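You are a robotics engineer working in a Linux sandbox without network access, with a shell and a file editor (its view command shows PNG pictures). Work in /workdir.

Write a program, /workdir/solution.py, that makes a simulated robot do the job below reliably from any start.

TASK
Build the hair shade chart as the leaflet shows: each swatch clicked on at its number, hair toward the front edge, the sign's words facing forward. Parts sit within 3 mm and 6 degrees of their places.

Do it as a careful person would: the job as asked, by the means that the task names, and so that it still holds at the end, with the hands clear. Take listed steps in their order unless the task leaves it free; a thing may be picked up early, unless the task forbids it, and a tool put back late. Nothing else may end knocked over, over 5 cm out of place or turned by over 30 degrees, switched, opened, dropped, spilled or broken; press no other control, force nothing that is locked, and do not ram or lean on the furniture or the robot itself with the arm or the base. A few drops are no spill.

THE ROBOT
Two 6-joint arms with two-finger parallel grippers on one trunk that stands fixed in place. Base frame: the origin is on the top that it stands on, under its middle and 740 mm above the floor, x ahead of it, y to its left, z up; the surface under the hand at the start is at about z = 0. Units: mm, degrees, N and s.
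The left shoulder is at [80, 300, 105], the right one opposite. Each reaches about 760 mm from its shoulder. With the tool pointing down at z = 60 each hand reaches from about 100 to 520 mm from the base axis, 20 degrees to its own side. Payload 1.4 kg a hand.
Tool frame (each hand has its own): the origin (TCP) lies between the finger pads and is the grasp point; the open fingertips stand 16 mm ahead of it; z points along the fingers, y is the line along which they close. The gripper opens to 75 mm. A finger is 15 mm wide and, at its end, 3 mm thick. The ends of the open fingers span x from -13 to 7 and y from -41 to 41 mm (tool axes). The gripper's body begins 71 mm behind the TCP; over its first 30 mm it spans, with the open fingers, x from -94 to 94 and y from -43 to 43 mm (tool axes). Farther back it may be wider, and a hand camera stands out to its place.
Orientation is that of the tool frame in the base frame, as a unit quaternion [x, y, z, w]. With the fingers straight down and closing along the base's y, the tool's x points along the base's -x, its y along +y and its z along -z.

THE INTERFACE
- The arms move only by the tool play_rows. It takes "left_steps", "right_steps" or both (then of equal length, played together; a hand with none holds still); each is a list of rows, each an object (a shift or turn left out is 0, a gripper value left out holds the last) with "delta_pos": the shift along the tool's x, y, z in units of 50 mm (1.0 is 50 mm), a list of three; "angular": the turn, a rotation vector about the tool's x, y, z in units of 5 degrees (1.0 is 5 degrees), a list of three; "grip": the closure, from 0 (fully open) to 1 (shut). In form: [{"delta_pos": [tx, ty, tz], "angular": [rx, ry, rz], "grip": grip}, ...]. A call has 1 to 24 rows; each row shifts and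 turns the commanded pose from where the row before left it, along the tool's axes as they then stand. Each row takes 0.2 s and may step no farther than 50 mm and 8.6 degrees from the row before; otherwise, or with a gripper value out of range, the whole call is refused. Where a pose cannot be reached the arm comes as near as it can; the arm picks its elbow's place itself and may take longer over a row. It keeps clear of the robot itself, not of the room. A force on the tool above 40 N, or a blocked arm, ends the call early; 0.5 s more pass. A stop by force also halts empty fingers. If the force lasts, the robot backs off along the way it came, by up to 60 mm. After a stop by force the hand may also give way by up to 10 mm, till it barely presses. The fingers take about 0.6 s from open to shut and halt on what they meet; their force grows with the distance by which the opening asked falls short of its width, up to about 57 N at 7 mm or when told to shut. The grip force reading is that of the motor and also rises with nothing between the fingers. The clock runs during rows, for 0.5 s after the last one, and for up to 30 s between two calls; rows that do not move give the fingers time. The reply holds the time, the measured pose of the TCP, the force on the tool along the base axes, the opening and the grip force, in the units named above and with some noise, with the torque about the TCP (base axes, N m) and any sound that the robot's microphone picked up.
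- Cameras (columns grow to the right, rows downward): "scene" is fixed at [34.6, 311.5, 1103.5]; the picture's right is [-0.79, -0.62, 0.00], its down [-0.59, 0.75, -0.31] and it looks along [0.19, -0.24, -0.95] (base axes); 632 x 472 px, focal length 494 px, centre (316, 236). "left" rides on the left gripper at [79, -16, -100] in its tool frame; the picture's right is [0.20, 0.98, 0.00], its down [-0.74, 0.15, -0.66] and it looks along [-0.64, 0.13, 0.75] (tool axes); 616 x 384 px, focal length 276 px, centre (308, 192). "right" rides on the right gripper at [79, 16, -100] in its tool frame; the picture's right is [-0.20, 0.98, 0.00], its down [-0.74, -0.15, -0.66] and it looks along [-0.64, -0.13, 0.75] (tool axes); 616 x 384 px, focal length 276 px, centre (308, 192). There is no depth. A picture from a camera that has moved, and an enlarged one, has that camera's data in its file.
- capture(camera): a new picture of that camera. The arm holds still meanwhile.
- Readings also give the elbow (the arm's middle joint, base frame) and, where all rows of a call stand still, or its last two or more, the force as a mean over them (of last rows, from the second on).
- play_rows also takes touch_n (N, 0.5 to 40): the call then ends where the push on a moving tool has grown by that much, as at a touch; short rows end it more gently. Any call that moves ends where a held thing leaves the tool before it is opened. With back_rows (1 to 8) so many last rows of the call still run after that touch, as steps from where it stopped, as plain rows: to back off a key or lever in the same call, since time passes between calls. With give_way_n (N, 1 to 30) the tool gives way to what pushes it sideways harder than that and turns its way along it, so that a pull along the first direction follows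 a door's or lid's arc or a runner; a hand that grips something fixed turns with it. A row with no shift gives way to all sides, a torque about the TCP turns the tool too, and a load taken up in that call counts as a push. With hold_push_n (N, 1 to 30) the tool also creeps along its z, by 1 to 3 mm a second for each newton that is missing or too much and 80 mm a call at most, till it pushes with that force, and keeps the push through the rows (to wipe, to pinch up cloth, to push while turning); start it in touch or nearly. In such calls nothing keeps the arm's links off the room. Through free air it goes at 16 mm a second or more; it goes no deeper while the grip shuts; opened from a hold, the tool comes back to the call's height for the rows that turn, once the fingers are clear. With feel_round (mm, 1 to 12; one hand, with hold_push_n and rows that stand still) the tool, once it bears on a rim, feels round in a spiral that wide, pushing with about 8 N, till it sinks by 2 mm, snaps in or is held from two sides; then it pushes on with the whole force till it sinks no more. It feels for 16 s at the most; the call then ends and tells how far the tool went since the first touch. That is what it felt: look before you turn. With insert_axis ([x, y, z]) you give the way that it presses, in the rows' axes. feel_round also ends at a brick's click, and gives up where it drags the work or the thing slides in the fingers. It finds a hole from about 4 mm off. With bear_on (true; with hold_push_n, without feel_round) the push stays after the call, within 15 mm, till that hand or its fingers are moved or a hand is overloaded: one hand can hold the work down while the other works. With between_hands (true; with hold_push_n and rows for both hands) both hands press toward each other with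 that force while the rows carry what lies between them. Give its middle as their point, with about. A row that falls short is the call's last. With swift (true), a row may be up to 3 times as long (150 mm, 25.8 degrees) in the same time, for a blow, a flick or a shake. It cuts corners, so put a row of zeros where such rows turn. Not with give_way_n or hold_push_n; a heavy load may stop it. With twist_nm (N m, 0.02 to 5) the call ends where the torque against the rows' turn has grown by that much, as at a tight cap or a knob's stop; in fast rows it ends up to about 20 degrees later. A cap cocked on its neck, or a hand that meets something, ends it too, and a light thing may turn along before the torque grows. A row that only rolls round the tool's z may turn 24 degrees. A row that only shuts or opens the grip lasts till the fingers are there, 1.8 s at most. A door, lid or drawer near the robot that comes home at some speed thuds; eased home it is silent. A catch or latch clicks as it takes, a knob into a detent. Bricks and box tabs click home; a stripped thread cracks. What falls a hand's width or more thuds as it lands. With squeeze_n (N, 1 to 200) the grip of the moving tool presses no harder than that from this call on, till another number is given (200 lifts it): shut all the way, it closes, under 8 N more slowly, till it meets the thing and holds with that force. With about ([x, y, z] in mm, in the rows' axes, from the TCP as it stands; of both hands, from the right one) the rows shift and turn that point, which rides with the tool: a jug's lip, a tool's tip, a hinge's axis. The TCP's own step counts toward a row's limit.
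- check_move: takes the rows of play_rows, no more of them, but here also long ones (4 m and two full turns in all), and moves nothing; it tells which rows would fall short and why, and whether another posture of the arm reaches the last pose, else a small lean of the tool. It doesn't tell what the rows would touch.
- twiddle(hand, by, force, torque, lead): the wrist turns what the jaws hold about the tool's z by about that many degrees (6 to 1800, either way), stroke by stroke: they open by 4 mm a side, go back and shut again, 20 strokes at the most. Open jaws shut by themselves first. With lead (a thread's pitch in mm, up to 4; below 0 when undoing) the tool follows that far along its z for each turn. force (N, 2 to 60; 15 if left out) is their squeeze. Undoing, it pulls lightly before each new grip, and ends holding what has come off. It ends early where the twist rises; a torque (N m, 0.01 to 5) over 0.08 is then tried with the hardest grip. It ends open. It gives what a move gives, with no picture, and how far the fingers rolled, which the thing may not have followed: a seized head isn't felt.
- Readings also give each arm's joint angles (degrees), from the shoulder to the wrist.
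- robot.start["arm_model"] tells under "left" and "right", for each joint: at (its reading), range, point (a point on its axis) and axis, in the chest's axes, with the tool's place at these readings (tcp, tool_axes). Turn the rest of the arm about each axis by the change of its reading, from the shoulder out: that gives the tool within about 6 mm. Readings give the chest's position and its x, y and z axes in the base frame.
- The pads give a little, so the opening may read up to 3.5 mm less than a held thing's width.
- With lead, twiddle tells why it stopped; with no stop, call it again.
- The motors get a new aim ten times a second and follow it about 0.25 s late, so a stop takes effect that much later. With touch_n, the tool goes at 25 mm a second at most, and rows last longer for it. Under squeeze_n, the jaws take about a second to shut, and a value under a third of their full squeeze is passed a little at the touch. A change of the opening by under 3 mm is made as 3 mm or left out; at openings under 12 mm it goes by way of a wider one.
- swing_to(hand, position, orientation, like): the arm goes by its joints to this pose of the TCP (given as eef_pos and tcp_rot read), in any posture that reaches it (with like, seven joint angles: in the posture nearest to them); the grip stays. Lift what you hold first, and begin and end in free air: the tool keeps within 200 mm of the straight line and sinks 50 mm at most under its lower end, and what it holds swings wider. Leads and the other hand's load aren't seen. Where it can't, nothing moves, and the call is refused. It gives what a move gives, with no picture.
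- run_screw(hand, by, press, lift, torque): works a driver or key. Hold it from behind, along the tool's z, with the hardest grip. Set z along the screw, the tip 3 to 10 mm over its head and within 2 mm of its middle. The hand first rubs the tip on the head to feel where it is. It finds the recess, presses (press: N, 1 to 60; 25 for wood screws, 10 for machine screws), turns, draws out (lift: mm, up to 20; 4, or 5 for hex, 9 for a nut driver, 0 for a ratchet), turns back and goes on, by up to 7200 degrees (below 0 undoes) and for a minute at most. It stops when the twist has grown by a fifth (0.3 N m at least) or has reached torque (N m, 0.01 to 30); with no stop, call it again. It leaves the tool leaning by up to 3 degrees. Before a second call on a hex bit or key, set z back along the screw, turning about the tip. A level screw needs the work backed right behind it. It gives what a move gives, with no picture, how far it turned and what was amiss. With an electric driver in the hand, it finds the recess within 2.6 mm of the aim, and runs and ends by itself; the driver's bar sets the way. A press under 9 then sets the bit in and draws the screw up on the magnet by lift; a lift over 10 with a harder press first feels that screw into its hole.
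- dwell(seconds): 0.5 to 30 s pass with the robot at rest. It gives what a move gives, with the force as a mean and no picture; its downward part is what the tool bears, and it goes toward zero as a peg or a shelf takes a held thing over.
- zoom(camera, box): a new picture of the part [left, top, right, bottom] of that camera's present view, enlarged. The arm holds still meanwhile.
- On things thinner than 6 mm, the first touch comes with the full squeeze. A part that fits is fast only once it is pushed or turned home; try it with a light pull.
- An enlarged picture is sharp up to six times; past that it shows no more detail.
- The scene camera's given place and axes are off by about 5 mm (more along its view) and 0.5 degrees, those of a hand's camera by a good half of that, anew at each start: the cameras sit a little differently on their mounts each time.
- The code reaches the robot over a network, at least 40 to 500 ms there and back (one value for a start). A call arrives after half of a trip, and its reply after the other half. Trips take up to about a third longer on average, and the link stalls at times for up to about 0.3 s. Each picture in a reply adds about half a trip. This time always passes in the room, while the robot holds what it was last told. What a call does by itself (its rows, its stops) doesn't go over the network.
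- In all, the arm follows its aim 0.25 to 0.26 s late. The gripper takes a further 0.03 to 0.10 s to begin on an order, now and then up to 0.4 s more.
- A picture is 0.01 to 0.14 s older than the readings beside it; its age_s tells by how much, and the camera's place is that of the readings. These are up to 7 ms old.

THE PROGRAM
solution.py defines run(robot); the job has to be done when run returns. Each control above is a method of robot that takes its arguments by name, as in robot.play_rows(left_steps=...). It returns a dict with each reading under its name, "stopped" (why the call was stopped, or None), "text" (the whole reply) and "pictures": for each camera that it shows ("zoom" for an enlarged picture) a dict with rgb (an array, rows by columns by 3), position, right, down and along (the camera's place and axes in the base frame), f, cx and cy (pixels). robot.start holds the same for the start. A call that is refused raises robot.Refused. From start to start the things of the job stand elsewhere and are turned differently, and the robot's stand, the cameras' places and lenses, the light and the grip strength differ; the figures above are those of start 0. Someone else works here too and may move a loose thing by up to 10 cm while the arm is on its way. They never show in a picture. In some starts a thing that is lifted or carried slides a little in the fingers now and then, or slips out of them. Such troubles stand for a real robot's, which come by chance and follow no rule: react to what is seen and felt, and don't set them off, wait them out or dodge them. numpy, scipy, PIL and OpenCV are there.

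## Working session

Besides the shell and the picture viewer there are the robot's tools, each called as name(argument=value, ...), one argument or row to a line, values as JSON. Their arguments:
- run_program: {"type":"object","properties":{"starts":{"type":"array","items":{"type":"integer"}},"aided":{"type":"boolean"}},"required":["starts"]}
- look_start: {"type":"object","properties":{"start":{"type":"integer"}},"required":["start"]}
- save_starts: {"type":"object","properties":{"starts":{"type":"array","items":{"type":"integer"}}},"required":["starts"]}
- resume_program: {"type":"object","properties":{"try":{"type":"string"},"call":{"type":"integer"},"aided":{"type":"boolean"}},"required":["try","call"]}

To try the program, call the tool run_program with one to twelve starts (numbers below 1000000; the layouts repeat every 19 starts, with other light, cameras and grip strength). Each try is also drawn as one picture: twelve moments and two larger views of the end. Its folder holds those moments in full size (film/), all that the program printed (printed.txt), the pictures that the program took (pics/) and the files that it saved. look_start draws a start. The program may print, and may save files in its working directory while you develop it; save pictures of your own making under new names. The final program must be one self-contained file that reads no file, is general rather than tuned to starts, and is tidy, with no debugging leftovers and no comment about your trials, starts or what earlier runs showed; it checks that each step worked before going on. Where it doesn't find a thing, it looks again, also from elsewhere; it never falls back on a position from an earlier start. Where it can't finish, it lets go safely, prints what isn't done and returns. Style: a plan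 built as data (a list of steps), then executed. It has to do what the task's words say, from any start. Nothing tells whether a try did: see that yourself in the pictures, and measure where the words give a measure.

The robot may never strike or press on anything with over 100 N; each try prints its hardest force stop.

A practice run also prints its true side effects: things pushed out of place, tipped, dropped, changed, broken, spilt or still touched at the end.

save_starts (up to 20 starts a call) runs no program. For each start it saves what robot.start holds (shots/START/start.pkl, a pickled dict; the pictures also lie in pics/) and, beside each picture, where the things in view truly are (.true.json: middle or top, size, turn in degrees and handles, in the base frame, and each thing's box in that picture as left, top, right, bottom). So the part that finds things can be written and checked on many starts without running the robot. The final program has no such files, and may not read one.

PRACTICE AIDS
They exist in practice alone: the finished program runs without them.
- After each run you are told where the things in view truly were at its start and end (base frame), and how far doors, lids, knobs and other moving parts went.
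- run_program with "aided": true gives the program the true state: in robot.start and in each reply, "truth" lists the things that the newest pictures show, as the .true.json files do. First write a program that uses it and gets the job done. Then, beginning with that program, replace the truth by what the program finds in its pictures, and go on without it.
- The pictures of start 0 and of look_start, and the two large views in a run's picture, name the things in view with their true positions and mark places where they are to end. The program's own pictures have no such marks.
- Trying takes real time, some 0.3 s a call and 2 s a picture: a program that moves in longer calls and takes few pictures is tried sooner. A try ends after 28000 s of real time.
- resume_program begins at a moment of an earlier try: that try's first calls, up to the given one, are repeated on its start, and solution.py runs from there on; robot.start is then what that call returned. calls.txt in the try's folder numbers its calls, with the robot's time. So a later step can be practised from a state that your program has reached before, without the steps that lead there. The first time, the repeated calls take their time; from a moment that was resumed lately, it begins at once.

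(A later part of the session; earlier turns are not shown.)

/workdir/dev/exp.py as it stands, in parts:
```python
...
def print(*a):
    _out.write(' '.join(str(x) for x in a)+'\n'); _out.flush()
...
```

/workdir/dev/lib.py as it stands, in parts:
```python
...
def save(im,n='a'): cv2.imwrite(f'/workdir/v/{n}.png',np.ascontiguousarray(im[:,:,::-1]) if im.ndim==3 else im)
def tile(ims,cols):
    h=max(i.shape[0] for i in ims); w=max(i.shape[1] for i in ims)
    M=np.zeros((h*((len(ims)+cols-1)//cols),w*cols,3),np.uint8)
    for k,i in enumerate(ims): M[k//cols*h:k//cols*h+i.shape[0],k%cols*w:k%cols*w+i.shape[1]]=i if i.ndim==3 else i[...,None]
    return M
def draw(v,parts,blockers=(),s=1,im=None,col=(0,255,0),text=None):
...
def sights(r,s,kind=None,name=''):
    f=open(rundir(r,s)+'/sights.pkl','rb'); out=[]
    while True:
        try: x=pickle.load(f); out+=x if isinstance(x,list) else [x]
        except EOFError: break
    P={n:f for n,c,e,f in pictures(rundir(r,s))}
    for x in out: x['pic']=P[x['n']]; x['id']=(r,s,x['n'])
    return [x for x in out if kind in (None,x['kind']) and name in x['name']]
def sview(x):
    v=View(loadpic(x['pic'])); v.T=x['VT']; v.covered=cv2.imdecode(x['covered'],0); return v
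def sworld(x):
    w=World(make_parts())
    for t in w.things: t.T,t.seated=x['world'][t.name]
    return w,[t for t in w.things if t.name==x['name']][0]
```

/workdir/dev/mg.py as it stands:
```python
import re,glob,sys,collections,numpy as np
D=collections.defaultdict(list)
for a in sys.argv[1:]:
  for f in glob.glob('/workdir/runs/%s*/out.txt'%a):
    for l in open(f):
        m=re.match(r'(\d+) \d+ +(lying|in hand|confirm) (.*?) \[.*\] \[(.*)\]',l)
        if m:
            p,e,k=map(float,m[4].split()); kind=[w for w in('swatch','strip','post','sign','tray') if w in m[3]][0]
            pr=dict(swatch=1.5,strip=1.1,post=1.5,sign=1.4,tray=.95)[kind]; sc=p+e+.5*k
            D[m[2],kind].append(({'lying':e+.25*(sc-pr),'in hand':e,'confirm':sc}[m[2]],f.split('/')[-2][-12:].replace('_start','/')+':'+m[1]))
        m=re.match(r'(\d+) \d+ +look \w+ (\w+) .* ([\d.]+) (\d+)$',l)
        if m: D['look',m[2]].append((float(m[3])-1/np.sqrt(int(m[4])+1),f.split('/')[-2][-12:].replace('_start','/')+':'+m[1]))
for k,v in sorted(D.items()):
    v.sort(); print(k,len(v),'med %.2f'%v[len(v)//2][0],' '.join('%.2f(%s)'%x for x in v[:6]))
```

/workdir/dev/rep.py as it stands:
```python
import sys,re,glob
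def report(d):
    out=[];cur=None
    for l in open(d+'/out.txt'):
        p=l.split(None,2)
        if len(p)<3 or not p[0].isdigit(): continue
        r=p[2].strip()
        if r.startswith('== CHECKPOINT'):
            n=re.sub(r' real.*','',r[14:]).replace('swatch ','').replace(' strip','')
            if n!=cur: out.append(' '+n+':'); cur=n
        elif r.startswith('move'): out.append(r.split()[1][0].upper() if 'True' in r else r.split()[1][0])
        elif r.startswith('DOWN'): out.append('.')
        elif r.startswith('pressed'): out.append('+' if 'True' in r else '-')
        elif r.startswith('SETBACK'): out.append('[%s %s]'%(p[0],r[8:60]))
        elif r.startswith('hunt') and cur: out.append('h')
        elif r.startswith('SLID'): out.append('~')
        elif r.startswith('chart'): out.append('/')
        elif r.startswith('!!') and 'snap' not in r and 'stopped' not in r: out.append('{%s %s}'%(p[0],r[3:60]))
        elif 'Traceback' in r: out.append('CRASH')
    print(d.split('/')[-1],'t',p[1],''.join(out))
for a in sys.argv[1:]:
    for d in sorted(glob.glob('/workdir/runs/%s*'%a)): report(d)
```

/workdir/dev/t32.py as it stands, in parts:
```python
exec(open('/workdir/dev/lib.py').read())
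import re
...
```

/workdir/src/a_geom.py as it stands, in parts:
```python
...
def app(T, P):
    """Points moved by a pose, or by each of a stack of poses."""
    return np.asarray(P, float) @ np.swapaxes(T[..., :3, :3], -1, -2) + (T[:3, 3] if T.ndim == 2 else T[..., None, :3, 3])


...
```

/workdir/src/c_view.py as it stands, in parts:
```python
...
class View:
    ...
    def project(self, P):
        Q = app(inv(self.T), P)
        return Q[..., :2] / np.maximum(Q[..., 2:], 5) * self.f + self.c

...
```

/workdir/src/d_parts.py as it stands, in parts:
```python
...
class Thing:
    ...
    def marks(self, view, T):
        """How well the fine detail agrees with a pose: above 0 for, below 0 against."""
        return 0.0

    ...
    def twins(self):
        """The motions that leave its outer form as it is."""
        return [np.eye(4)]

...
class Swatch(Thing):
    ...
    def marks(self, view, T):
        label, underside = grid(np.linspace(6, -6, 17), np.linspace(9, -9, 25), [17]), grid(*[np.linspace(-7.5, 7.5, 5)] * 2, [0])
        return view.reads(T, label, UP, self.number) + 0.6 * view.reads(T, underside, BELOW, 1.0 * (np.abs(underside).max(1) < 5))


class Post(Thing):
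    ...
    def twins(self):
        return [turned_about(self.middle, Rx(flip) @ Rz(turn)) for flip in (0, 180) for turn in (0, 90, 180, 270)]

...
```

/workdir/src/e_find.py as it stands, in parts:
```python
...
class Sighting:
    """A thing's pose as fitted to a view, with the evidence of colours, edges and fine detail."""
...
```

run_program(
  starts=[107500,70448,513238,450861,458841,760482],
)

```text
start 107500: the program ran to its end; ended at 1315 s after 551 calls; force stops 0; side effects: none; picture: runs/040_start107500/film.png
truly, at the start (base frame, mm): chart base middle [339.0, 67.0, 15.0], turned -94.0 degrees; sign post middle [530.0, -294.0, 9.0], turned -1.0 degrees; sign post middle [375.0, -428.0, 9.0], turned -104.0 degrees; chart sign middle [470.0, -240.0, 37.0], turned -90.0 degrees; fashion shade strip middle [335.0, 380.0, 16.0], turned -90.0 degrees; natural shade strip middle [227.0, 380.0, 16.0], turned -90.0 degrees; warm shade strip middle [443.0, 380.0, 16.0], turned -90.0 degrees; hair swatch middle [299.0, -291.0, 14.0], turned -90.0 degrees; hair swatch middle [385.0, -238.0, 14.0], turned -90.0 degrees; hair swatch middle [213.0, -185.0, 14.0], turned -90.0 degrees; hair swatch middle [299.0, -132.0, 14.0], turned -90.0 degrees; hair swatch middle [385.0, -132.0, 14.0], turned -90.0 degrees; hair swatch middle [213.0, -291.0, 14.0], turned -90.0 degrees; hair swatch middle [299.0, -185.0, 14.0], turned -90.0 degrees; hair swatch middle [297.0, -242.0, 14.0], turned 71.0 degrees; hair swatch middle [213.0, -238.0, 14.0], turned -90.0 degrees
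truly, at the end (base frame, mm): chart base middle [339.0, 67.0, 15.0], turned -94.0 degrees; sign post middle [473.0, 158.0, 51.0], turned -93.0 degrees; sign post middle [460.0, -42.0, 51.0], turned 86.0 degrees; chart sign middle [467.0, 57.0, 63.0], turned -94.0 degrees; fashion shade strip middle [235.0, 73.0, 26.0], turned -94.0 degrees; natural shade strip middle [402.0, 62.0, 26.0], turned -94.0 degrees; warm shade strip middle [319.0, 67.0, 26.0], turned -93.0 degrees; hair swatch middle [400.0, 140.0, 29.0], turned -94.0 degrees; hair swatch middle [397.0, 88.0, 29.0], turned -93.0 degrees; hair swatch middle [393.0, 37.0, 29.0], turned -94.0 degrees; hair swatch middle [390.0, -15.0, 29.0], turned -94.0 degrees; hair swatch middle [316.0, 146.0, 29.0], turned -93.0 degrees; hair swatch middle [313.0, 94.0, 29.0], turned -94.0 degrees; hair swatch middle [310.0, 41.0, 29.0], turned -92.0 degrees; hair swatch middle [307.0, -10.0, 29.0], turned -94.0 degrees; hair swatch middle [232.0, 151.0, 29.0], turned -94.0 degrees
The shade chart is built.

start 70448: the program ran to its end; ended at 1103 s after 530 calls; force stops 0; side effects: none; picture: runs/040_start70448/film.png
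truly, at the start (base frame, mm): chart base middle [338.0, 38.0, 15.0], turned -88.0 degrees; sign post middle [447.0, -464.0, 35.0], turned 31.0 degrees; sign post middle [331.0, -453.0, 35.0], turned 34.0 degrees; chart sign middle [470.0, -290.0, 37.0], turned -90.0 degrees; fashion shade strip middle [335.0, 330.0, 16.0], turned -90.0 degrees; natural shade strip middle [227.0, 330.0, 16.0], turned -90.0 degrees; warm shade strip middle [473.0, 369.0, 16.0], turned 75.0 degrees; hair swatch middle [305.0, -362.0, 14.0], turned 49.0 degrees; hair swatch middle [385.0, -288.0, 14.0], turned -90.0 degrees; hair swatch middle [213.0, -235.0, 14.0], turned -90.0 degrees; hair swatch middle [299.0, -182.0, 14.0], turned -90.0 degrees; hair swatch middle [385.0, -182.0, 14.0], turned -90.0 degrees; hair swatch middle [213.0, -341.0, 14.0], turned -90.0 degrees; hair swatch middle [299.0, -235.0, 14.0], turned -90.0 degrees; hair swatch middle [299.0, -288.0, 14.0], turned -90.0 degrees; hair swatch middle [203.0, -290.0, 14.0], turned -102.0 degrees
truly, at the end (base frame, mm): chart base middle [338.0, 38.0, 15.0], turned -88.0 degrees; sign post middle [463.0, 142.0, 51.0], turned -88.0 degrees; sign post middle [469.0, -58.0, 51.0], turned 91.0 degrees; chart sign middle [466.0, 43.0, 63.0], turned -88.0 degrees; fashion shade strip middle [233.0, 35.0, 26.0], turned -88.0 degrees; natural shade strip middle [402.0, 40.0, 26.0], turned -88.0 degrees; warm shade strip middle [318.0, 38.0, 26.0], turned -88.0 degrees; hair swatch middle [392.0, 118.0, 29.0], turned -89.0 degrees; hair swatch middle [394.0, 66.0, 29.0], turned -88.0 degrees; hair swatch middle [395.0, 14.0, 29.0], turned -89.0 degrees; hair swatch middle [397.0, -38.0, 29.0], turned -88.0 degrees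; hair swatch middle [309.0, 115.0, 29.0], turned -88.0 degrees; hair swatch middle [310.0, 64.0, 29.0], turned -89.0 degrees; hair swatch middle [312.0, 12.0, 29.0], turned -89.0 degrees; hair swatch middle [313.0, -40.0, 29.0], turned -89.0 degrees; hair swatch middle [224.0, 113.0, 29.0], turned -88.0 degrees
The shade chart is built.

start 513238: the program ran to its end; ended at 1468 s after 579 calls; force stops 0; side effects: none; picture: runs/040_start513238/film.png
truly, at the start (base frame, mm): chart base middle [355.0, 52.0, 15.0], turned -90.0 degrees; sign post middle [480.0, -422.0, 9.0], turned -138.0 degrees; sign post middle [297.0, -339.0, 41.0], turned -136.0 degrees; chart sign middle [470.0, -240.0, 37.0], turned -90.0 degrees; fashion shade strip middle [336.0, 373.0, 16.0], turned -90.0 degrees; natural shade strip middle [228.0, 373.0, 16.0], turned -90.0 degrees; warm shade strip middle [471.0, 428.0, 16.0], turned -85.0 degrees; hair swatch middle [299.0, -291.0, 14.0], turned -90.0 degrees; hair swatch middle [385.0, -238.0, 14.0], turned -90.0 degrees; hair swatch middle [213.0, -185.0, 14.0], turned -90.0 degrees; hair swatch middle [299.0, -132.0, 14.0], turned -90.0 degrees; hair swatch middle [385.0, -132.0, 14.0], turned -90.0 degrees; hair swatch middle [213.0, -291.0, 14.0], turned -90.0 degrees; hair swatch middle [299.0, -185.0, 14.0], turned -90.0 degrees; hair swatch middle [299.0, -238.0, 14.0], turned -90.0 degrees; hair swatch middle [213.0, -238.0, 14.0], turned -90.0 degrees
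truly, at the end (base frame, mm): chart base middle [355.0, 52.0, 15.0], turned -90.0 degrees; sign post middle [483.0, -49.0, 51.0], turned 90.0 degrees; sign post middle [484.0, 151.0, 51.0], turned -90.0 degrees; chart sign middle [484.0, 50.0, 63.0], turned -90.0 degrees; fashion shade strip middle [250.0, 53.0, 26.0], turned -90.0 degrees; natural shade strip middle [419.0, 51.0, 26.0], turned -90.0 degrees; warm shade strip middle [335.0, 51.0, 26.0], turned -90.0 degrees; hair swatch middle [412.0, 77.0, 29.0], turned -91.0 degrees; hair swatch middle [412.0, 25.0, 29.0], turned -91.0 degrees; hair swatch middle [412.0, -27.0, 29.0], turned -89.0 degrees; hair swatch middle [328.0, 25.0, 29.0], turned -90.0 degrees; hair swatch middle [328.0, -27.0, 29.0], turned -88.0 degrees; hair swatch middle [243.0, 131.0, 29.0], turned -90.0 degrees; card board middle [336.0, 373.0, 3.0], turned -90.0 degrees; swatch board middle [335.0, -240.0, 11.0], turned -90.0 degrees
The shade chart is built.

start 450861: the program ran to its end; ended at 1234 s after 518 calls; force stops 0; side effects: none; picture: runs/040_start450861/film.png
truly, at the start (base frame, mm): chart base middle [355.0, 52.0, 15.0], turned -90.0 degrees; sign post middle [480.0, -422.0, 9.0], turned -138.0 degrees; sign post middle [297.0, -339.0, 41.0], turned -136.0 degrees; chart sign middle [470.0, -240.0, 37.0], turned -90.0 degrees; fashion shade strip middle [336.0, 373.0, 16.0], turned -90.0 degrees; natural shade strip middle [228.0, 373.0, 16.0], turned -90.0 degrees; warm shade strip middle [471.0, 428.0, 16.0], turned -85.0 degrees; hair swatch middle [299.0, -291.0, 14.0], turned -90.0 degrees; hair swatch middle [385.0, -238.0, 14.0], turned -90.0 degrees; hair swatch middle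 [213.0, -185.0, 14.0], turned -90.0 degrees; hair swatch middle [299.0, -132.0, 14.0], turned -90.0 degrees; hair swatch middle [385.0, -132.0, 14.0], turned -90.0 degrees; hair swatch middle [213.0, -291.0, 14.0], turned -90.0 degrees; hair swatch middle [299.0, -185.0, 14.0], turned -90.0 degrees; hair swatch middle [299.0, -238.0, 14.0], turned -90.0 degrees; hair swatch middle [213.0, -238.0, 14.0], turned -90.0 degrees
truly, at the end (base frame, mm): chart base middle [355.0, 52.0, 15.0], turned -90.0 degrees; sign post middle [483.0, -49.0, 51.0], turned 89.0 degrees; sign post middle [484.0, 151.0, 51.0], turned -90.0 degrees; chart sign middle [484.0, 51.0, 63.0], turned -90.0 degrees; fashion shade strip middle [251.0, 52.0, 26.0], turned -90.0 degrees; natural shade strip middle [419.0, 52.0, 26.0], turned -90.0 degrees; warm shade strip middle [335.0, 52.0, 26.0], turned -90.0 degrees; hair swatch middle [412.0, 131.0, 29.0], turned -92.0 degrees; hair swatch middle [412.0, 78.0, 29.0], turned -91.0 degrees; hair swatch middle [411.0, 26.0, 29.0], turned -90.0 degrees; hair swatch middle [411.0, -26.0, 29.0], turned -89.0 degrees; hair swatch middle [328.0, 78.0, 29.0], turned -90.0 degrees; hair swatch middle [328.0, 26.0, 29.0], turned -90.0 degrees; hair swatch middle [328.0, -25.0, 29.0], turned -91.0 degrees; hair swatch middle [244.0, 78.0, 29.0], turned -91.0 degrees; hair swatch middle [244.0, 26.0, 29.0], turned -91.0 degrees
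The shade chart is built.

start 458841: the program ran to its end; ended at 1307 s after 592 calls; force stops 0; side effects: none; picture: runs/040_start458841/film.png
truly, at the start (base frame, mm): chart base middle [355.0, 52.0, 15.0], turned -90.0 degrees; sign post middle [480.0, -422.0, 9.0], turned -138.0 degrees; sign post middle [297.0, -339.0, 41.0], turned -136.0 degrees; chart sign middle [470.0, -240.0, 37.0], turned -90.0 degrees; fashion shade strip middle [336.0, 373.0, 16.0], turned -90.0 degrees; natural shade strip middle [228.0, 373.0, 16.0], turned -90.0 degrees; warm shade strip middle [471.0, 428.0, 16.0], turned -85.0 degrees; hair swatch middle [299.0, -291.0, 14.0], turned -90.0 degrees; hair swatch middle [385.0, -238.0, 14.0], turned -90.0 degrees; hair swatch middle [213.0, -185.0, 14.0], turned -90.0 degrees; hair swatch middle [299.0, -132.0, 14.0], turned -90.0 degrees; hair swatch middle [385.0, -132.0, 14.0], turned -90.0 degrees; hair swatch middle [213.0, -291.0, 14.0], turned -90.0 degrees; hair swatch middle [299.0, -185.0, 14.0], turned -90.0 degrees; hair swatch middle [299.0, -238.0, 14.0], turned -90.0 degrees; hair swatch middle [213.0, -238.0, 14.0], turned -90.0 degrees
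truly, at the end (base frame, mm): chart base middle [355.0, 52.0, 15.0], turned -90.0 degrees; sign post middle [482.0, -49.0, 51.0], turned 90.0 degrees; sign post middle [483.0, 151.0, 51.0], turned -91.0 degrees; chart sign middle [483.0, 51.0, 63.0], turned -90.0 degrees; fashion shade strip middle [250.0, 52.0, 26.0], turned -90.0 degrees; natural shade strip middle [419.0, 52.0, 26.0], turned -90.0 degrees; warm shade strip middle [335.0, 52.0, 26.0], turned -91.0 degrees; hair swatch middle [412.0, 130.0, 29.0], turned -90.0 degrees; hair swatch middle [412.0, 78.0, 29.0], turned -90.0 degrees; hair swatch middle [411.0, 26.0, 29.0], turned -91.0 degrees; hair swatch middle [411.0, -26.0, 29.0], turned -91.0 degrees; hair swatch middle [328.0, 130.0, 29.0], turned -90.0 degrees; hair swatch middle [328.0, 78.0, 29.0], turned -90.0 degrees; hair swatch middle [327.0, 26.0, 29.0], turned -91.0 degrees; hair swatch middle [327.0, -25.0, 29.0], turned -91.0 degrees; hair swatch middle [243.0, 131.0, 29.0], turned -92.0 degrees
Setback: stopped in row 22 (right hand): the held thing left the tool; the commanded pose is now the measured one
The shade chart is built.

start 760482: the program ran to its end; ended at 1294 s after 544 calls; force stops 0; side effects: none; picture: runs/040_start760482/film.png
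truly, at the start (base frame, mm): chart base middle [348.0, 92.0, 15.0], turned -91.0 degrees; sign post middle [331.0, -414.0, 9.0], turned -77.0 degrees; sign post middle [314.0, -337.0, 41.0], turned 12.0 degrees; chart sign middle [470.0, -240.0, 37.0], turned -90.0 degrees; fashion shade strip middle [335.0, 380.0, 16.0], turned -90.0 degrees; natural shade strip middle [227.0, 380.0, 16.0], turned -90.0 degrees; warm shade strip middle [443.0, 380.0, 16.0], turned -90.0 degrees; hair swatch middle [299.0, -291.0, 14.0], turned -90.0 degrees; hair swatch middle [385.0, -238.0, 14.0], turned -90.0 degrees; hair swatch middle [213.0, -185.0, 14.0], turned -90.0 degrees; hair swatch middle [299.0, -132.0, 14.0], turned -90.0 degrees; hair swatch middle [379.0, -129.0, 14.0], turned -2.0 degrees; hair swatch middle [221.0, -302.0, 14.0], turned 12.0 degrees; hair swatch middle [299.0, -185.0, 14.0], turned -90.0 degrees; hair swatch middle [287.0, -230.0, 14.0], turned -104.0 degrees; hair swatch middle [213.0, -238.0, 14.0], turned -90.0 degrees
truly, at the end (base frame, mm): chart base middle [348.0, 92.0, 15.0], turned -91.0 degrees; sign post middle [474.0, -11.0, 51.0], turned 89.0 degrees; sign post middle [478.0, 189.0, 51.0], turned -91.0 degrees; chart sign middle [477.0, 88.0, 63.0], turned -91.0 degrees; fashion shade strip middle [244.0, 93.0, 26.0], turned -91.0 degrees; natural shade strip middle [413.0, 90.0, 26.0], turned -91.0 degrees; warm shade strip middle [328.0, 91.0, 26.0], turned -91.0 degrees; hair swatch middle [407.0, 168.0, 29.0], turned -90.0 degrees; hair swatch middle [406.0, 116.0, 29.0], turned -92.0 degrees; hair swatch middle [405.0, 64.0, 29.0], turned -91.0 degrees; hair swatch middle [404.0, 11.0, 29.0], turned -89.0 degrees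; hair swatch middle [322.0, 170.0, 29.0], turned -91.0 degrees; hair swatch middle [321.0, 118.0, 29.0], turned -91.0 degrees; hair swatch middle [320.0, 65.0, 29.0], turned -90.0 degrees; hair swatch middle [320.0, 14.0, 29.0], turned -91.0 degrees; hair swatch middle [239.0, 171.0, 29.0], turned -92.0 degrees
The shade chart is built.
```

```bash
cd /workdir && mv keep/src_038 keep/src_040 && python dev/rep.py 040 && python dev/mg.py 040; grep -h "DISMISS\|ROUTE" runs/040_*/out.txt | cut -c1-200; for d in runs/040*; do grep -A1 "CHECKPOINT sign" $d/out.txt | grep move; done
```

```text
040_start107500 t 1315  natural:L. warm:L. fashion:L./hhhhhhhhhh 1.0:rhrL.+ 4.0:R. 7.0:R.+ 10.0:R.+/hhhhhhh 4.0:L 7.0:L 10.0:R/hhhhhhh 5.6:R.+ 6.4:rR.+ 8.3:R.+ 9.5:R.+/hhhh V2:rR.+ B1:R.+ T3:R.+ S1:R.+/hhR/hh left post:rhrrL. right post:rR./ sign:R../ end:
040_start450861 t 1234  natural:L. warm:L. fashion:L./ 1.0:rL.+ 4.0:R.+ 7.0:R.+ 10.0:R.+/ 5.6:R.+ 6.4:rrR.+ 8.3:R..+ 9.5:R..+/ V2:R..+ B1:R.+ T3:R.+ S1:R.+/ left post:rL. right post:rrR./ sign:R../ end:
040_start458841 t 1307  natural:L. warm:L. fashion:L./ 1.0:rL.+ 4.0:R.+ 7.0:R.+ 10.0:R.+/ 5.6:R.+ 6.4:rrR.+ 8.3:R.+ 9.5:R.+/ V2:rR.+ B1:R.+ T3:R.+ S1:R.+/ left post:rL. right post:rr[444 stopped in row 22 (right hand): the held thing left ]/hrRrrRR./ sign:R../ right post:R/ end:
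040_start513238 t 1468  natural:L. warm:L. fashion:L./ 1.0:rL.+ 4.0:R.+ 7.0:R.+ 10.0:R.+/ 5.6:R.+ 6.4:rrR.+ 8.3:R.+ 9.5:R.+/ V2:R.+ B1:R.+ T3:R.+ S1:R.+/ left post:rL. right post:rrrrrhrrrhrhrrrrrhrhrhrhrhrhrhrhrhrhrhR./ sign:R../ end:
040_start70448 t 1102  natural:L. warm:L. fashion:L./ 1.0:rL.+ 4.0:R.+ 7.0:rR.+ 10.0:R.+/ natural:L/ 5.6:R....+ 6.4:rR..+ 8.3:R.+ 9.5:R.+/h V2:rR.+ B1:R..+ T3:R.+ S1:R.+/ left post:rL. right post:R./ sign:R../ end:
040_start760482 t 1294  natural:L. warm:L. fashion:L./ 1.0:rrL.+ 4.0:rL.+ 7.0:R.+ 10.0:R..+/h 5.6:rL..+ 6.4:R.+ 8.3:R.+ 9.5:R./ V2:rL.+ B1:R.+ T3:L.+ S1:R.+/ left post:L. right post:rrrR./ sign:R../ end:
('confirm', 'post') 81 med 1.56 0.25(/107500:107) 0.25(/107500:199) 0.25(/107500:223) 0.25(/107500:315) 0.25(/107500:408) 0.25(/107500:427)
('confirm', 'sign') 41 med 2.11 1.88(/513238:310) 1.88(/513238:392) 1.89(/513238:539) 1.91(/513238:120) 1.91(/513238:210) 1.91(/513238:577)
('confirm', 'strip') 123 med 1.26 0.93(0/70448:226) 0.93(0/70448:339) 0.93(0/70448:435) 0.93(0/70448:492) 0.94(0/70448:206) 0.94(0/70448:528)
('confirm', 'swatch') 492 med 1.81 -0.12(0/70448:339) 0.00(/760482:232) 0.25(/107500:107) 0.25(/107500:107) 0.25(/107500:107) 0.25(/107500:107)
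('confirm', 'tray') 82 med 1.45 0.86(/513238:577) 0.90(/513238:392) 0.90(/513238:539) 0.92(/513238:310) 0.95(/513238:210) 0.97(/513238:120)
('in hand', 'post') 45 med 0.75 0.42(/450861:457) 0.51(/450861:459) 0.56(/450861:435) 0.57(/458841:510) 0.58(/107500:439) 0.58(/513238:430)
('in hand', 'sign') 12 med 0.79 0.68(/450861:490) 0.70(/107500:524) 0.70(/458841:542) 0.71(/760482:515) 0.73(/513238:551) 0.76(/450861:488)
('in hand', 'strip') 36 med 0.83 0.75(/760482:49) 0.77(/513238:67) 0.77(/760482:51) 0.77(/760482:64) 0.78(/107500:60) 0.78(/450861:48)
('in hand', 'swatch') 172 med 0.82 0.65(/450861:206) 0.67(/107500:291) 0.68(/450861:159) 0.68(/458841:172) 0.70(/450861:208) 0.71(/107500:164)
('look', 'False') 280 med 0.65 0.44(/513238:425) 0.46(/107500:472) 0.50(/450861:430) 0.50(/450861:483) 0.51(/107500:517) 0.51(/450861:111)
('look', 'True') 334 med 0.68 0.45(/450861:50) 0.50(/450861:54) 0.54(0/70448:48) 0.55(/450861:48) 0.56(/513238:339) 0.56(/760482:49)
('lying', 'post') 74 med 0.87 0.55(/513238:490) 0.56(/513238:502) 0.58(/513238:448) 0.58(/513238:454) 0.60(/513238:484) 0.61(/107500:445)
('lying', 'sign') 12 med 0.75 0.57(/450861:483) 0.59(/458841:535) 0.63(/513238:544) 0.65(/760482:526) 0.67(0/70448:497) 0.73(/450861:501)
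('lying', 'strip') 37 med 0.92 0.76(/450861:43) 0.79(/760482:73) 0.81(/450861:54) 0.84(/760482:56) 0.84(/450861:71) 0.84(/760482:44)
('lying', 'swatch') 168 med 0.94 -0.35(/107500:112) -0.28(/107500:112) 0.76(/760482:237) 0.80(/458841:213) 0.80(/107500:206) 0.82(/513238:226)
15 15   DISMISS swatch V2 [ 421.88 -300.94 6. ]
15 15   DISMISS swatch 6.4 [ 421.05 -142.09 5.9 ]
15 15   DISMISS swatch 7.0 [ 421.89 -300.91 6. ]
15 15   DISMISS swatch 9.5 [ 421.86 -300.93 6. ]
15 15   DISMISS swatch 8.3 [ 421.9 -300.99 6. ]
15 15   DISMISS swatch 1.0 [ 422.03 -301.17 5.9 ]
15 15   DISMISS swatch T3 [ 421.87 -300.87 6. ]
112 295   DISMISS swatch 1.0 [ 334.92 -302.84 7.04]
104 262    ROUTE None 3 [71.62 56.73 41.83 30.16 30.16 30.16 40.27 30.16 30.16 30.16 30.16 30.16 30.16] [ 313.9 -477.4 166.1 323.05 -291.85 53.13]
103 236    ROUTE None 3 [71.78 56.86 41.93 30.16 30.16 30.16 36.97 30.16 30.16 30.16 30.16 30.16 30.16] [ 313.6 -476.4 164.2 321.5 -290.95 53.6 ]
123 271    ROUTE None 3 [75.2 60.31 45.41 33.68 33.68 33.68 40.57 33.68 33.68 33.68 33.68 33.68 33.68] [ 313.9 -479.3 166.7 322.78 -291.89 54.02]
514 1229  move right 0.55 True  [481.26 48.98 32. ] -3 0 grip [ 0. 0.56 -0.83] [ 0. -45. 52.]
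480 1139  move right 1.07 True  [490.5 49.18 32. ] 0 0 grip [ 0. 0.66 -0.75] [ 0. -45. 52.]
532 1182  move right 1.09 True  [479.9 56.75 32. ] 0 0 grip [ 0. 0.61 -0.79] [ 0. -45. 52.]
541 1383  move right 1.17 True  [492.37 55.23 32. ] 0 0 grip [ 0. 0.66 -0.75] [ 0. -45. 52.]
494 1021  move right 1.11 True  [467.94 34.66 32. ] 1 0 grip [ 0. 0.38 -0.92] [ 0. -45. 52.]
504 1197  move right 1.64 True  [462.9 92.12 32. ] -1 0 grip [ 0. 0.71 -0.71] [ 0. -45. 52.]
```

View /workdir/runs/040_start107500/film.png

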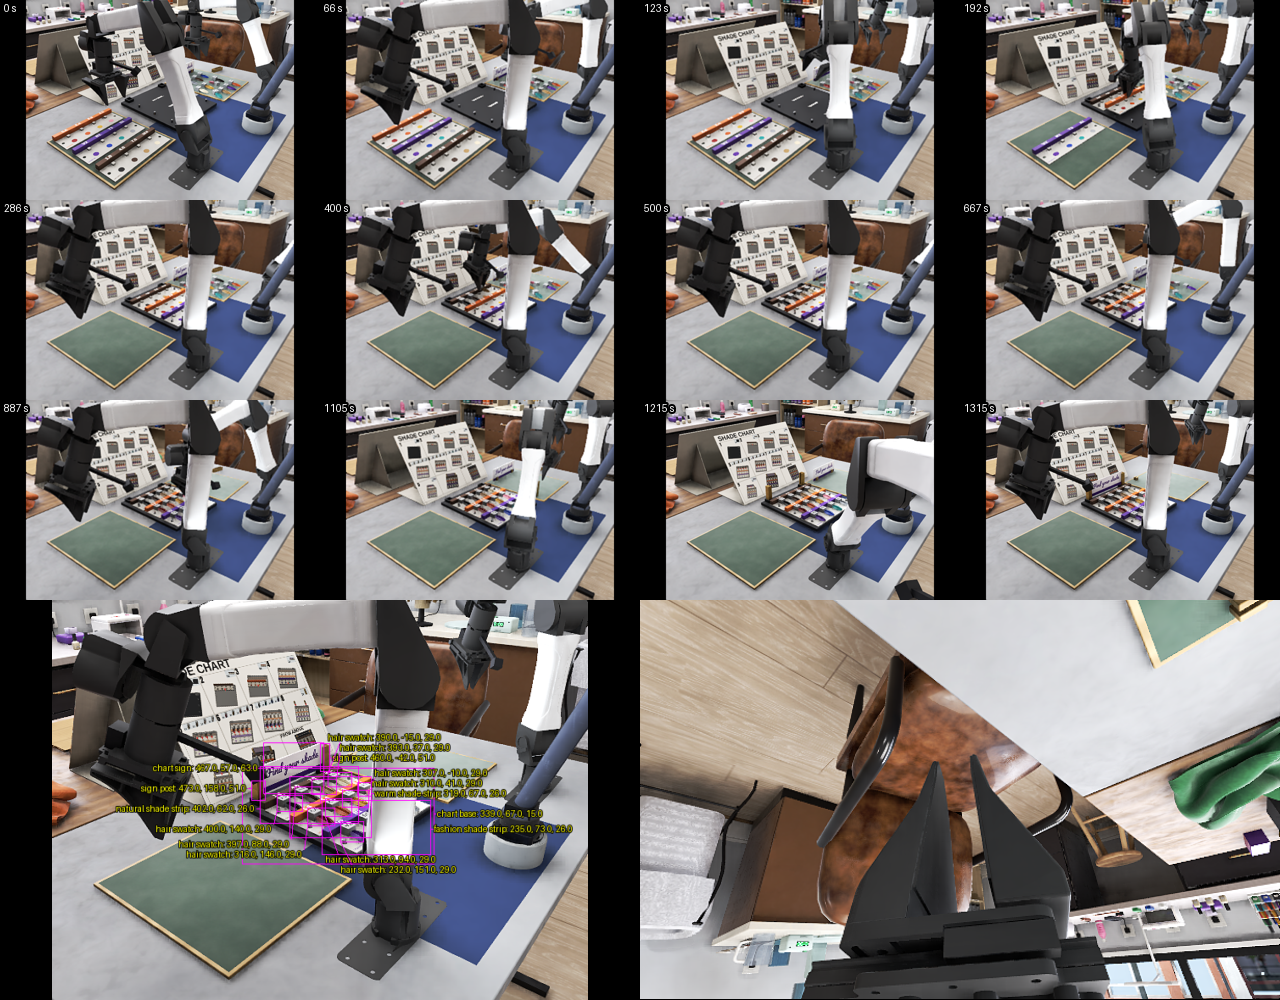

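```bash
cd /workdir && awk '$1>=420 && $1<=520' runs/040_start513238/out.txt | grep -v "CHECKP" | sed 's/sigma.*\]//' | cut -c1-150 | head -75
```

```text
422 880   look left True [-0.35 0.06 0.53 -0.07 0.17 0.1 ]  0.81 159
422 880   lying left post [ 0.5 0.23 -0.15 0.18 -0.76 1.29] [0.77 0.83 0.35]
422 880   RESULT left post [ 0.97 0.34 -0.14 0.18 -0.76 1.29]
422 880  move right 3.63 False  [ 308.5 -141.69 15. ] -60 90 grip [0.99 0. 0.13] [ 0. 0. 54.]
425 898   look right False [ 0.96 -0.83 0.1 0.74 -0.12 0.25]  0.52 145
425 898   lying right post [ 0. -0.05 0.23 -1.81 1.45 0.12] [0.91 0.63 0. ]
426 902    settle [-0.29 -0. -0.94 -0.01 -0.21 -0.09] [-0.03 0.2 -0.12 0.11 -0.1 0.08] [ 0.06 -0.04 0.04 -0.04 0.03 0.06]
427 904   width 17.4
430 909   look right False [-0.38 -0.21 0.15 -0.04 -0.04 -0.27]  0.71 312
430 909   in hand right post [-0.32 0.09 -1.03 0.15 -0.36 0.43] [0.63 0.58 0. ]
430 909   slid? right post [-1.81 -1.79 4.76 0.91 -0.16 0.32] [0.66 0.67 0. ]
433 914  move right 2.27 False  [ 302. -136. 6.] 120 0 grip [ 0.87 0. -0.5 ] [ 0. 0. 54.]
436 924   look right False [-1.74 0.56 -0.47 0.07 0.39 0.12]  0.64 2055
436 924   lying right post [-0.45 1.69 -1.08 1.18 -0.04 -0.15] [0.84 0.76 0. ]
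436 924  move right 3.23 False  [ 308.5 -141.69 15. ] 120 90 grip [-0.97 0. -0.26] [ 0. 0. 54.]
439 944   look right False [ 0.62 -0.36 -0.45 -0.17 -0.08 -0.4 ]  0.67 666
439 944   lying right post [ 0.96 -3.39 -0.89 -2.98 1.67 -0.19] [0.97 0.82 0. ]
439 944  move right 2.26 False  [ 230. -136. 6.] 100 0 grip [ 0.87 0. -0.5 ] [ 0. 0. 54.]
442 954   look right False [ 0.36 -0.51 -0.2 -0.09 -0.06 0.09]  0.62 2000
442 954   lying right post [-1.88 4.51 -0.07 2.27 -0.71 0.1 ] [0.86 0.77 0. ]
442 954  move right 3.24 False  [ 308.5 -141.69 15. ] 30 90 grip [ 0. -0.97 -0.26] [ 0. 0. 54.]
445 975   look right False [ 0.93 -0.25 0.01 -0.1 -0.05 -0.2 ]  0.67 669
445 975   lying right post [ 2.07 -4.94 -0.26 -2.69 1.48 -0.11] [0.97 0.8 0. ]
445 975   hunt right post [ 342.41 -203.5 13.87] 125 91 [0.97 0.84 0. 0.05]
445 975  move right 2.26 False  [ 230. -136. 6.] 100 0 grip [ 0.87 0. -0.5 ] [ 0. 0. 54.]
448 988   look right False [ 0.02 0.01 -0.08 -0.05 0.1 0.02]  0.64 1893
448 988   lying right post [-1.64 4.11 -0.15 2.61 -1.2 -0.01] [0.86 0.59 0. ]
448 988  move right 3.29 False  [ 308.5 -141.69 15. ] -60 90 grip [ 0.97 0. -0.26] [ 0. 0. 54.]
451 1010   look right False [ 0.62 -0.6 0.28 -0.05 -0.23 -0.16]  0.66 635
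451 1010   lying right post [ 1.86 -4.59 -0.44 -2.47 1.33 -0.18] [0.97 0.78 0. ]
451 1010  move right 2.26 False  [ 230. -136. 6.] 100 0 grip [ 0.87 0. -0.5 ] [ 0. 0. 54.]
454 1021   look right False [ 0.09 0.36 -0.12 -0.07 0.04 0.02]  0.64 1891
454 1021   lying right post [-2.08 5.17 -0.02 2.62 -1.42 0.4 ] [0.84 0.6 0. ]
454 1021   hunt right post [ 306.04 -138.29 13.92] -60 91 [ 0.84 0.81 0. -0.09]
454 1021  move right 3.23 False  [ 308.5 -141.69 15. ] 30 90 grip [ 0. -0.97 -0.26] [ 0. 0. 54.]
457 1044   look right False [ 0.66 -0.48 0.57 -0.19 -0.27 -0.13]  0.65 647
457 1044   lying right post [ 2.39 -5.33 -0.09 -2.49 1.03 -0.46] [0.98 0.83 0. ]
457 1044   hunt right post [ 342.82 -201.34 15. ] 120 90 [0.95 0.62 0. 0.07]
457 1044  move right 2.27 False  [ 314. -136. 6.] 100 0 grip [ 0.87 0. -0.5 ] [ 0. 0. 54.]
460 1057   look right False [ 0.33 1.37 -0.06 0.25 0.08 0.06]  0.63 2062
460 1057   lying right post [-0.77 1.82 -1.06 1.13 -0.32 0.15] [0.86 0.84 0. ]
460 1057  move right 3.25 False  [ 308.5 -141.69 15. ] 30 90 grip [ 0. -0.97 -0.26] [ 0. 0. 54.]
463 1080   look right False [ 0.5 -1.09 0.49 -0.23 -0.19 -0.17]  0.66 672
463 1080   lying right post [ 1.16 -3.93 -0.68 -2.71 1.61 -0.16] [0.97 0.84 0. ]
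463 1080  move right 2.26 False  [ 230. -136. 6.] 100 0 grip [ 0.87 0. -0.5 ] [ 0. 0. 54.]
466 1089   look right False [-0.39 -0.26 -0.44 -0.01 0.02 0.05]  0.64 1994
466 1089   lying right post [-2.27 4.29 -0. 2.24 -0.39 0.23] [0.83 0.72 0. ]
466 1089  move right 3.24 False  [ 308.5 -141.69 15. ] 30 90 grip [ 0. -0.97 -0.26] [ 0. 0. 54.]
469 1110   look right False [-0.34 -0.07 0.05 -0.01 -0.08 0.05]  0.66 674
469 1110   lying right post [ 1.95 -4.34 -0.16 -2.52 0.91 -0.23] [0.97 0.85 0. ]
469 1110  move right 2.26 False  [ 230. -136. 6.] 100 0 grip [ 0.87 0. -0.5 ] [ 0. 0. 54.]
472 1120   look right False [ 0.1 0.04 0.06 -0.08 -0.05 0.04]  0.64 2025
472 1120   lying right post [-2.15 4.71 -0.1 2.38 -0.72 0.17] [0.84 0.79 0. ]
472 1120   hunt right post [ 306.83 -140.26 15. ] -60 90 [ 0.81 0.66 0. -0.02]
472 1120  move right 3.24 False  [ 308.5 -141.69 15. ] 30 90 grip [ 0. -0.97 -0.26] [ 0. 0. 54.]
475 1143   look right False [ 0.04 -0.21 0.01 0.04 -0.05 -0.04]  0.66 673
475 1143   lying right post [ 2.27 -5.06 -0.18 -2.65 1.03 -0.37] [0.97 0.82 0. ]
475 1143   hunt right post [ 342.99 -203.82 13.68] 124 91 [0.97 0.86 0. 0.08]
475 1143  move right 2.26 False  [ 230. -136. 6.] 100 0 grip [ 0.87 0. -0.5 ] [ 0. 0. 54.]
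478 1155   look right False [ 0.13 0.33 -0.22 0.05 0.03 0.1 ]  0.64 1934
478 1155   lying right post [-2.1 4.83 -0.01 2.94 -1.05 0.25] [0.84 0.63 0. ]
478 1155   hunt right post [ 306.2 -137.83 13.68] -60 91 [ 0.85 0.84 0. -0.06]
478 1155  move right 3.3 False  [ 308.5 -141.69 15. ] -60 90 grip [ 0.97 0. -0.26] [ 0. 0. 54.]
481 1178   look right False [ 0.33 -0.4 0.16 -0.09 -0.24 -0.08]  0.65 668
481 1178   lying right post [ 2.15 -5.01 -0.18 -2.5 1. -0.22] [0.97 0.79 0. ]
481 1178   hunt right post [ 343.06 -203.73 13.86] 125 91 [0.97 0.82 0. 0.04]
481 1178  move right 2.26 False  [ 230. -136. 6.] 100 0 grip [ 0.87 0. -0.5 ] [ 0. 0. 54.]
484 1190   look right False [ 0.13 0.46 0.06 -0.07 0.06 0.08]  0.64 1869
484 1190   lying right post [-1.98 4.63 -0.16 2.82 -1.27 0.12] [0.84 0.61 0. ]
484 1190   hunt right post [ 307.14 -140.18 15. ] -60 90 [ 0.83 0.6 0.05 -0.04]
484 1190  move right 3.3 False  [ 308.5 -141.69 15. ] -60 90 grip [ 0.97 0. -0.26] [ 0. 0. 54.]
487 1214   look right False [ 0.17 -0.37 0.17 -0.09 -0.04 -0.07]  0.65 647
487 1214   lying right post [ 2.06 -4.78 -0.14 -2.14 1. -0.36] [0.97 0.81 0. ]
487 1214   hunt right post [ 343.04 -203.68 13.8 ] 126 91 [0.97 0.83 0. 0.05]
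487 1214  move right 2.27 False  [ 230. -136. 6.] 100 0 grip [ 0.87 0. -0.5 ] [ 0. 0. 54.]
```

```bash
cd /workdir && cat > dev/t33.py <<'EOF'
exec(open('/workdir/dev/lib.py').read())
def note(*a): pass
ims=[]
X=sights(40,513238,'lying','right post')
for x in X[:6]+X[-4:-2]:
    v=sview(x); w,thing=sworld(x)
    seen=Sighting(v,thing,thing.T,(2.5,2.5,2.5,3,3,2.5),tries=1000); T=seen.T
    print(x['n'],T[:3,3],T[:3,2],T[:3,1],np.array([thing.marks(v,T@t) for t in thing.twins()]))
    c=v.project(app(T,(0,0,35)))
    im=draw(v,[(thing.shape,seen.T)],s=2)
    u,w_=(c*2).astype(int); im=im[max(0,w_-170):w_+170,max(0,u-170):u+170].copy(); cv2.putText(im,str(x['n']),(3,12),0,.45,(255,255,0)); ims.append(im)
save(tile(ims,4))
EOF
python dev/t33.py; awk '$1>=500 && $1<=540' runs/040_start513238/out.txt | grep -v "CHECKP\|look\|confirm" | cut -c1-150 | head -40; grep "right post" runs/040_start513238/out.txt | head -8 | cut -c1-150
```

```text
425 [ 468.78 -393.15    9.26] [ 0.69 -0.72  0.01] [0.72 0.69 0.01] [ 0.    0.    0.   -0.15 -0.11 -0.09 -0.1  -0.26]
436 [ 306.15 -138.56   14.15] [ 0.5  -0.87 -0.02] [0.87 0.5  0.01] [-0.15 -0.15 -0.15 -0.3   0.    0.    0.   -0.15]
439 [ 342.55 -203.88   13.42] [-0.5   0.87 -0.02] [ 0.87  0.5  -0.06] [-0.15 -0.3  -0.15 -0.15  0.   -0.15  0.    0.  ]
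442 [ 305.97 -138.67   13.94] [ 0.49 -0.87 -0.02] [0.87 0.49 0.01] [-0.07 -0.15 -0.15 -0.29  0.    0.    0.   -0.15]
445 [ 342.42 -203.58   13.71] [-0.5   0.87 -0.01] [0.06 0.05 1.  ] [-0.15 -0.15 -0.29 -0.15 -0.15  0.    0.    0.  ]
448 [ 306.55 -137.59   13.61] [ 0.49 -0.87 -0.02] [0.87 0.49 0.06] [-0.06 -0.15 -0.15 -0.3   0.    0.    0.   -0.15]
499 [ 343.6  -203.86   13.74] [-0.49  0.87 -0.02] [-0.87 -0.49  0.09] [-0.15 -0.15 -0.15 -0.3   0.    0.    0.   -0.15]
502 [ 307.6  -138.17   14.05] [ 0.49 -0.87 -0.02] [0.87 0.49 0.05] [ 0.04 -0.15 -0.15 -0.27  0.    0.    0.   -0.15]
502 1300   lying right post [-2.29 4.92 -0.26 2.91 -1.5 0.39] [0.86 0.58 0. ]
502 1300   hunt right post [ 308.25 -141.29 15. ] -60 90 [0.85 0.56 0.2 0.02]
503 1306    settle [ 0.59 0.7 0.17 -0.04 0.15 -0.05] [ 0.03 0.09 -0.19 0.09 -0.16 0.08] [ 0.04 0.03 -0. 0. -0. 0.08]
504 1307   width 17.2
508 1318   in hand right post [-1.43 -0.17 0.93 0.01 0.12 -0.08] [0.66 0.82 0.35]
508 1318   slid? right post [-3.01 -0.54 3.12 0.08 -0.29 0.06] [0.66 0.9 0.35]
511 1323  move right 0.19 True  [492.3 -44.74 16. ] 180 0 grip [ 0. -0.38 -0.92] [ 0. 0. 54.]
513 1328   lying right post [ 0.75 -0.32 0.08 -0.49 0.28 -1.95] [0.56 0.86 0.35]
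514 1332    settle [ 1.84 -0.83 -0.17 0.05 0.06 0.03] [-0.18 0.34 -0.33 -0.15 -0.05 -0.23] [ 0.06 0.06 -0.07 0.03 -0.06 0.11]
515 1335    settle [ 1.29 -0.48 -0.59 0.01 0.06 -0.2 ] [-0.18 0.25 -0.13 -0.21 -0.01 0.01] [-0.01 0.23 -0.22 -0.02 -0.08 0.03]
516 1336   width 17.4
519 1342   in hand right post [-0.44 0.44 -0.18 -0.37 0.45 0.16] [0.53 0.61 0.35]
519 1342   slid? right post [-0.65 0.34 0.01 -0.49 0.68 0.22] [0.53 0.61 0.35]
520 1346    settle [ 2.47 1.1 2.78 -0.29 0.12 0.23] [ 0.07 -0.12 -0.59 0.33 0.06 -0.03] [-0.07 0.31 -0.26 -0.09 -0.08 0.03]
521 1346   in hand right post [-0.74 0.28 0.03 -0.25 0.24 0.19] [0.52 0.72 0.35]
521 1346   slid? right post [-1.11 0.17 0.49 -0.37 0.59 0.23] [0.53 0.72 0.35]
521 1346   aim [[-0.58 -0.9 -3.94]]
522 1352   DOWN [[0.98 2.02 0.43]] [ 0.7 -0.2 0.6]
525 1355   lying right post [ 0.61 3.11 -1.35 1.16 -1.46 -4.08] [0.86 0.77 0.35]
525 1355   RESULT right post [-1.52 -3.78 -1.34 -1.16 1.46 -4.08]
539 1370   chart [-0.04 -0.01 0. -0. -0. -0.01] 0.63 3060 [-0.04 -0.01 0. -0. -0. -0.01] 0.63
15 15   hunt right post [ 515.57 -442.86 9. ] 133 90 [0.86 0.78 0. 0.13]
31 98   review right post [ 0.61 -1.49 0. -0. -0. -0.33] [0.89 0.8 0. 0.99] [ 468.28 -391.25 9. ]
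38 104   review right post [ 0.16 -0.25 0. 0. -0. 0.49] [0.93 0.77 0. 0.99] [ 469.04 -392.61 9. ]
120 253   confirm right post [-0.73 1.7 -0. -0. 0. -0.17] [0.85 0.78 0. ]
210 437   confirm right post [-0.74 1.71 -0. -0. 0. -0.15] [0.85 0.78 0. ]
310 645   confirm right post [-0.73 1.71 -0. -0. 0. -0.17] [0.85 0.78 0. ]
392 809   confirm right post [-0.73 1.69 -0. -0. 0. -0.16] [0.85 0.78 0. ]
422 880 == CHECKPOINT right post real 1402 cpu 219 rss 530
```

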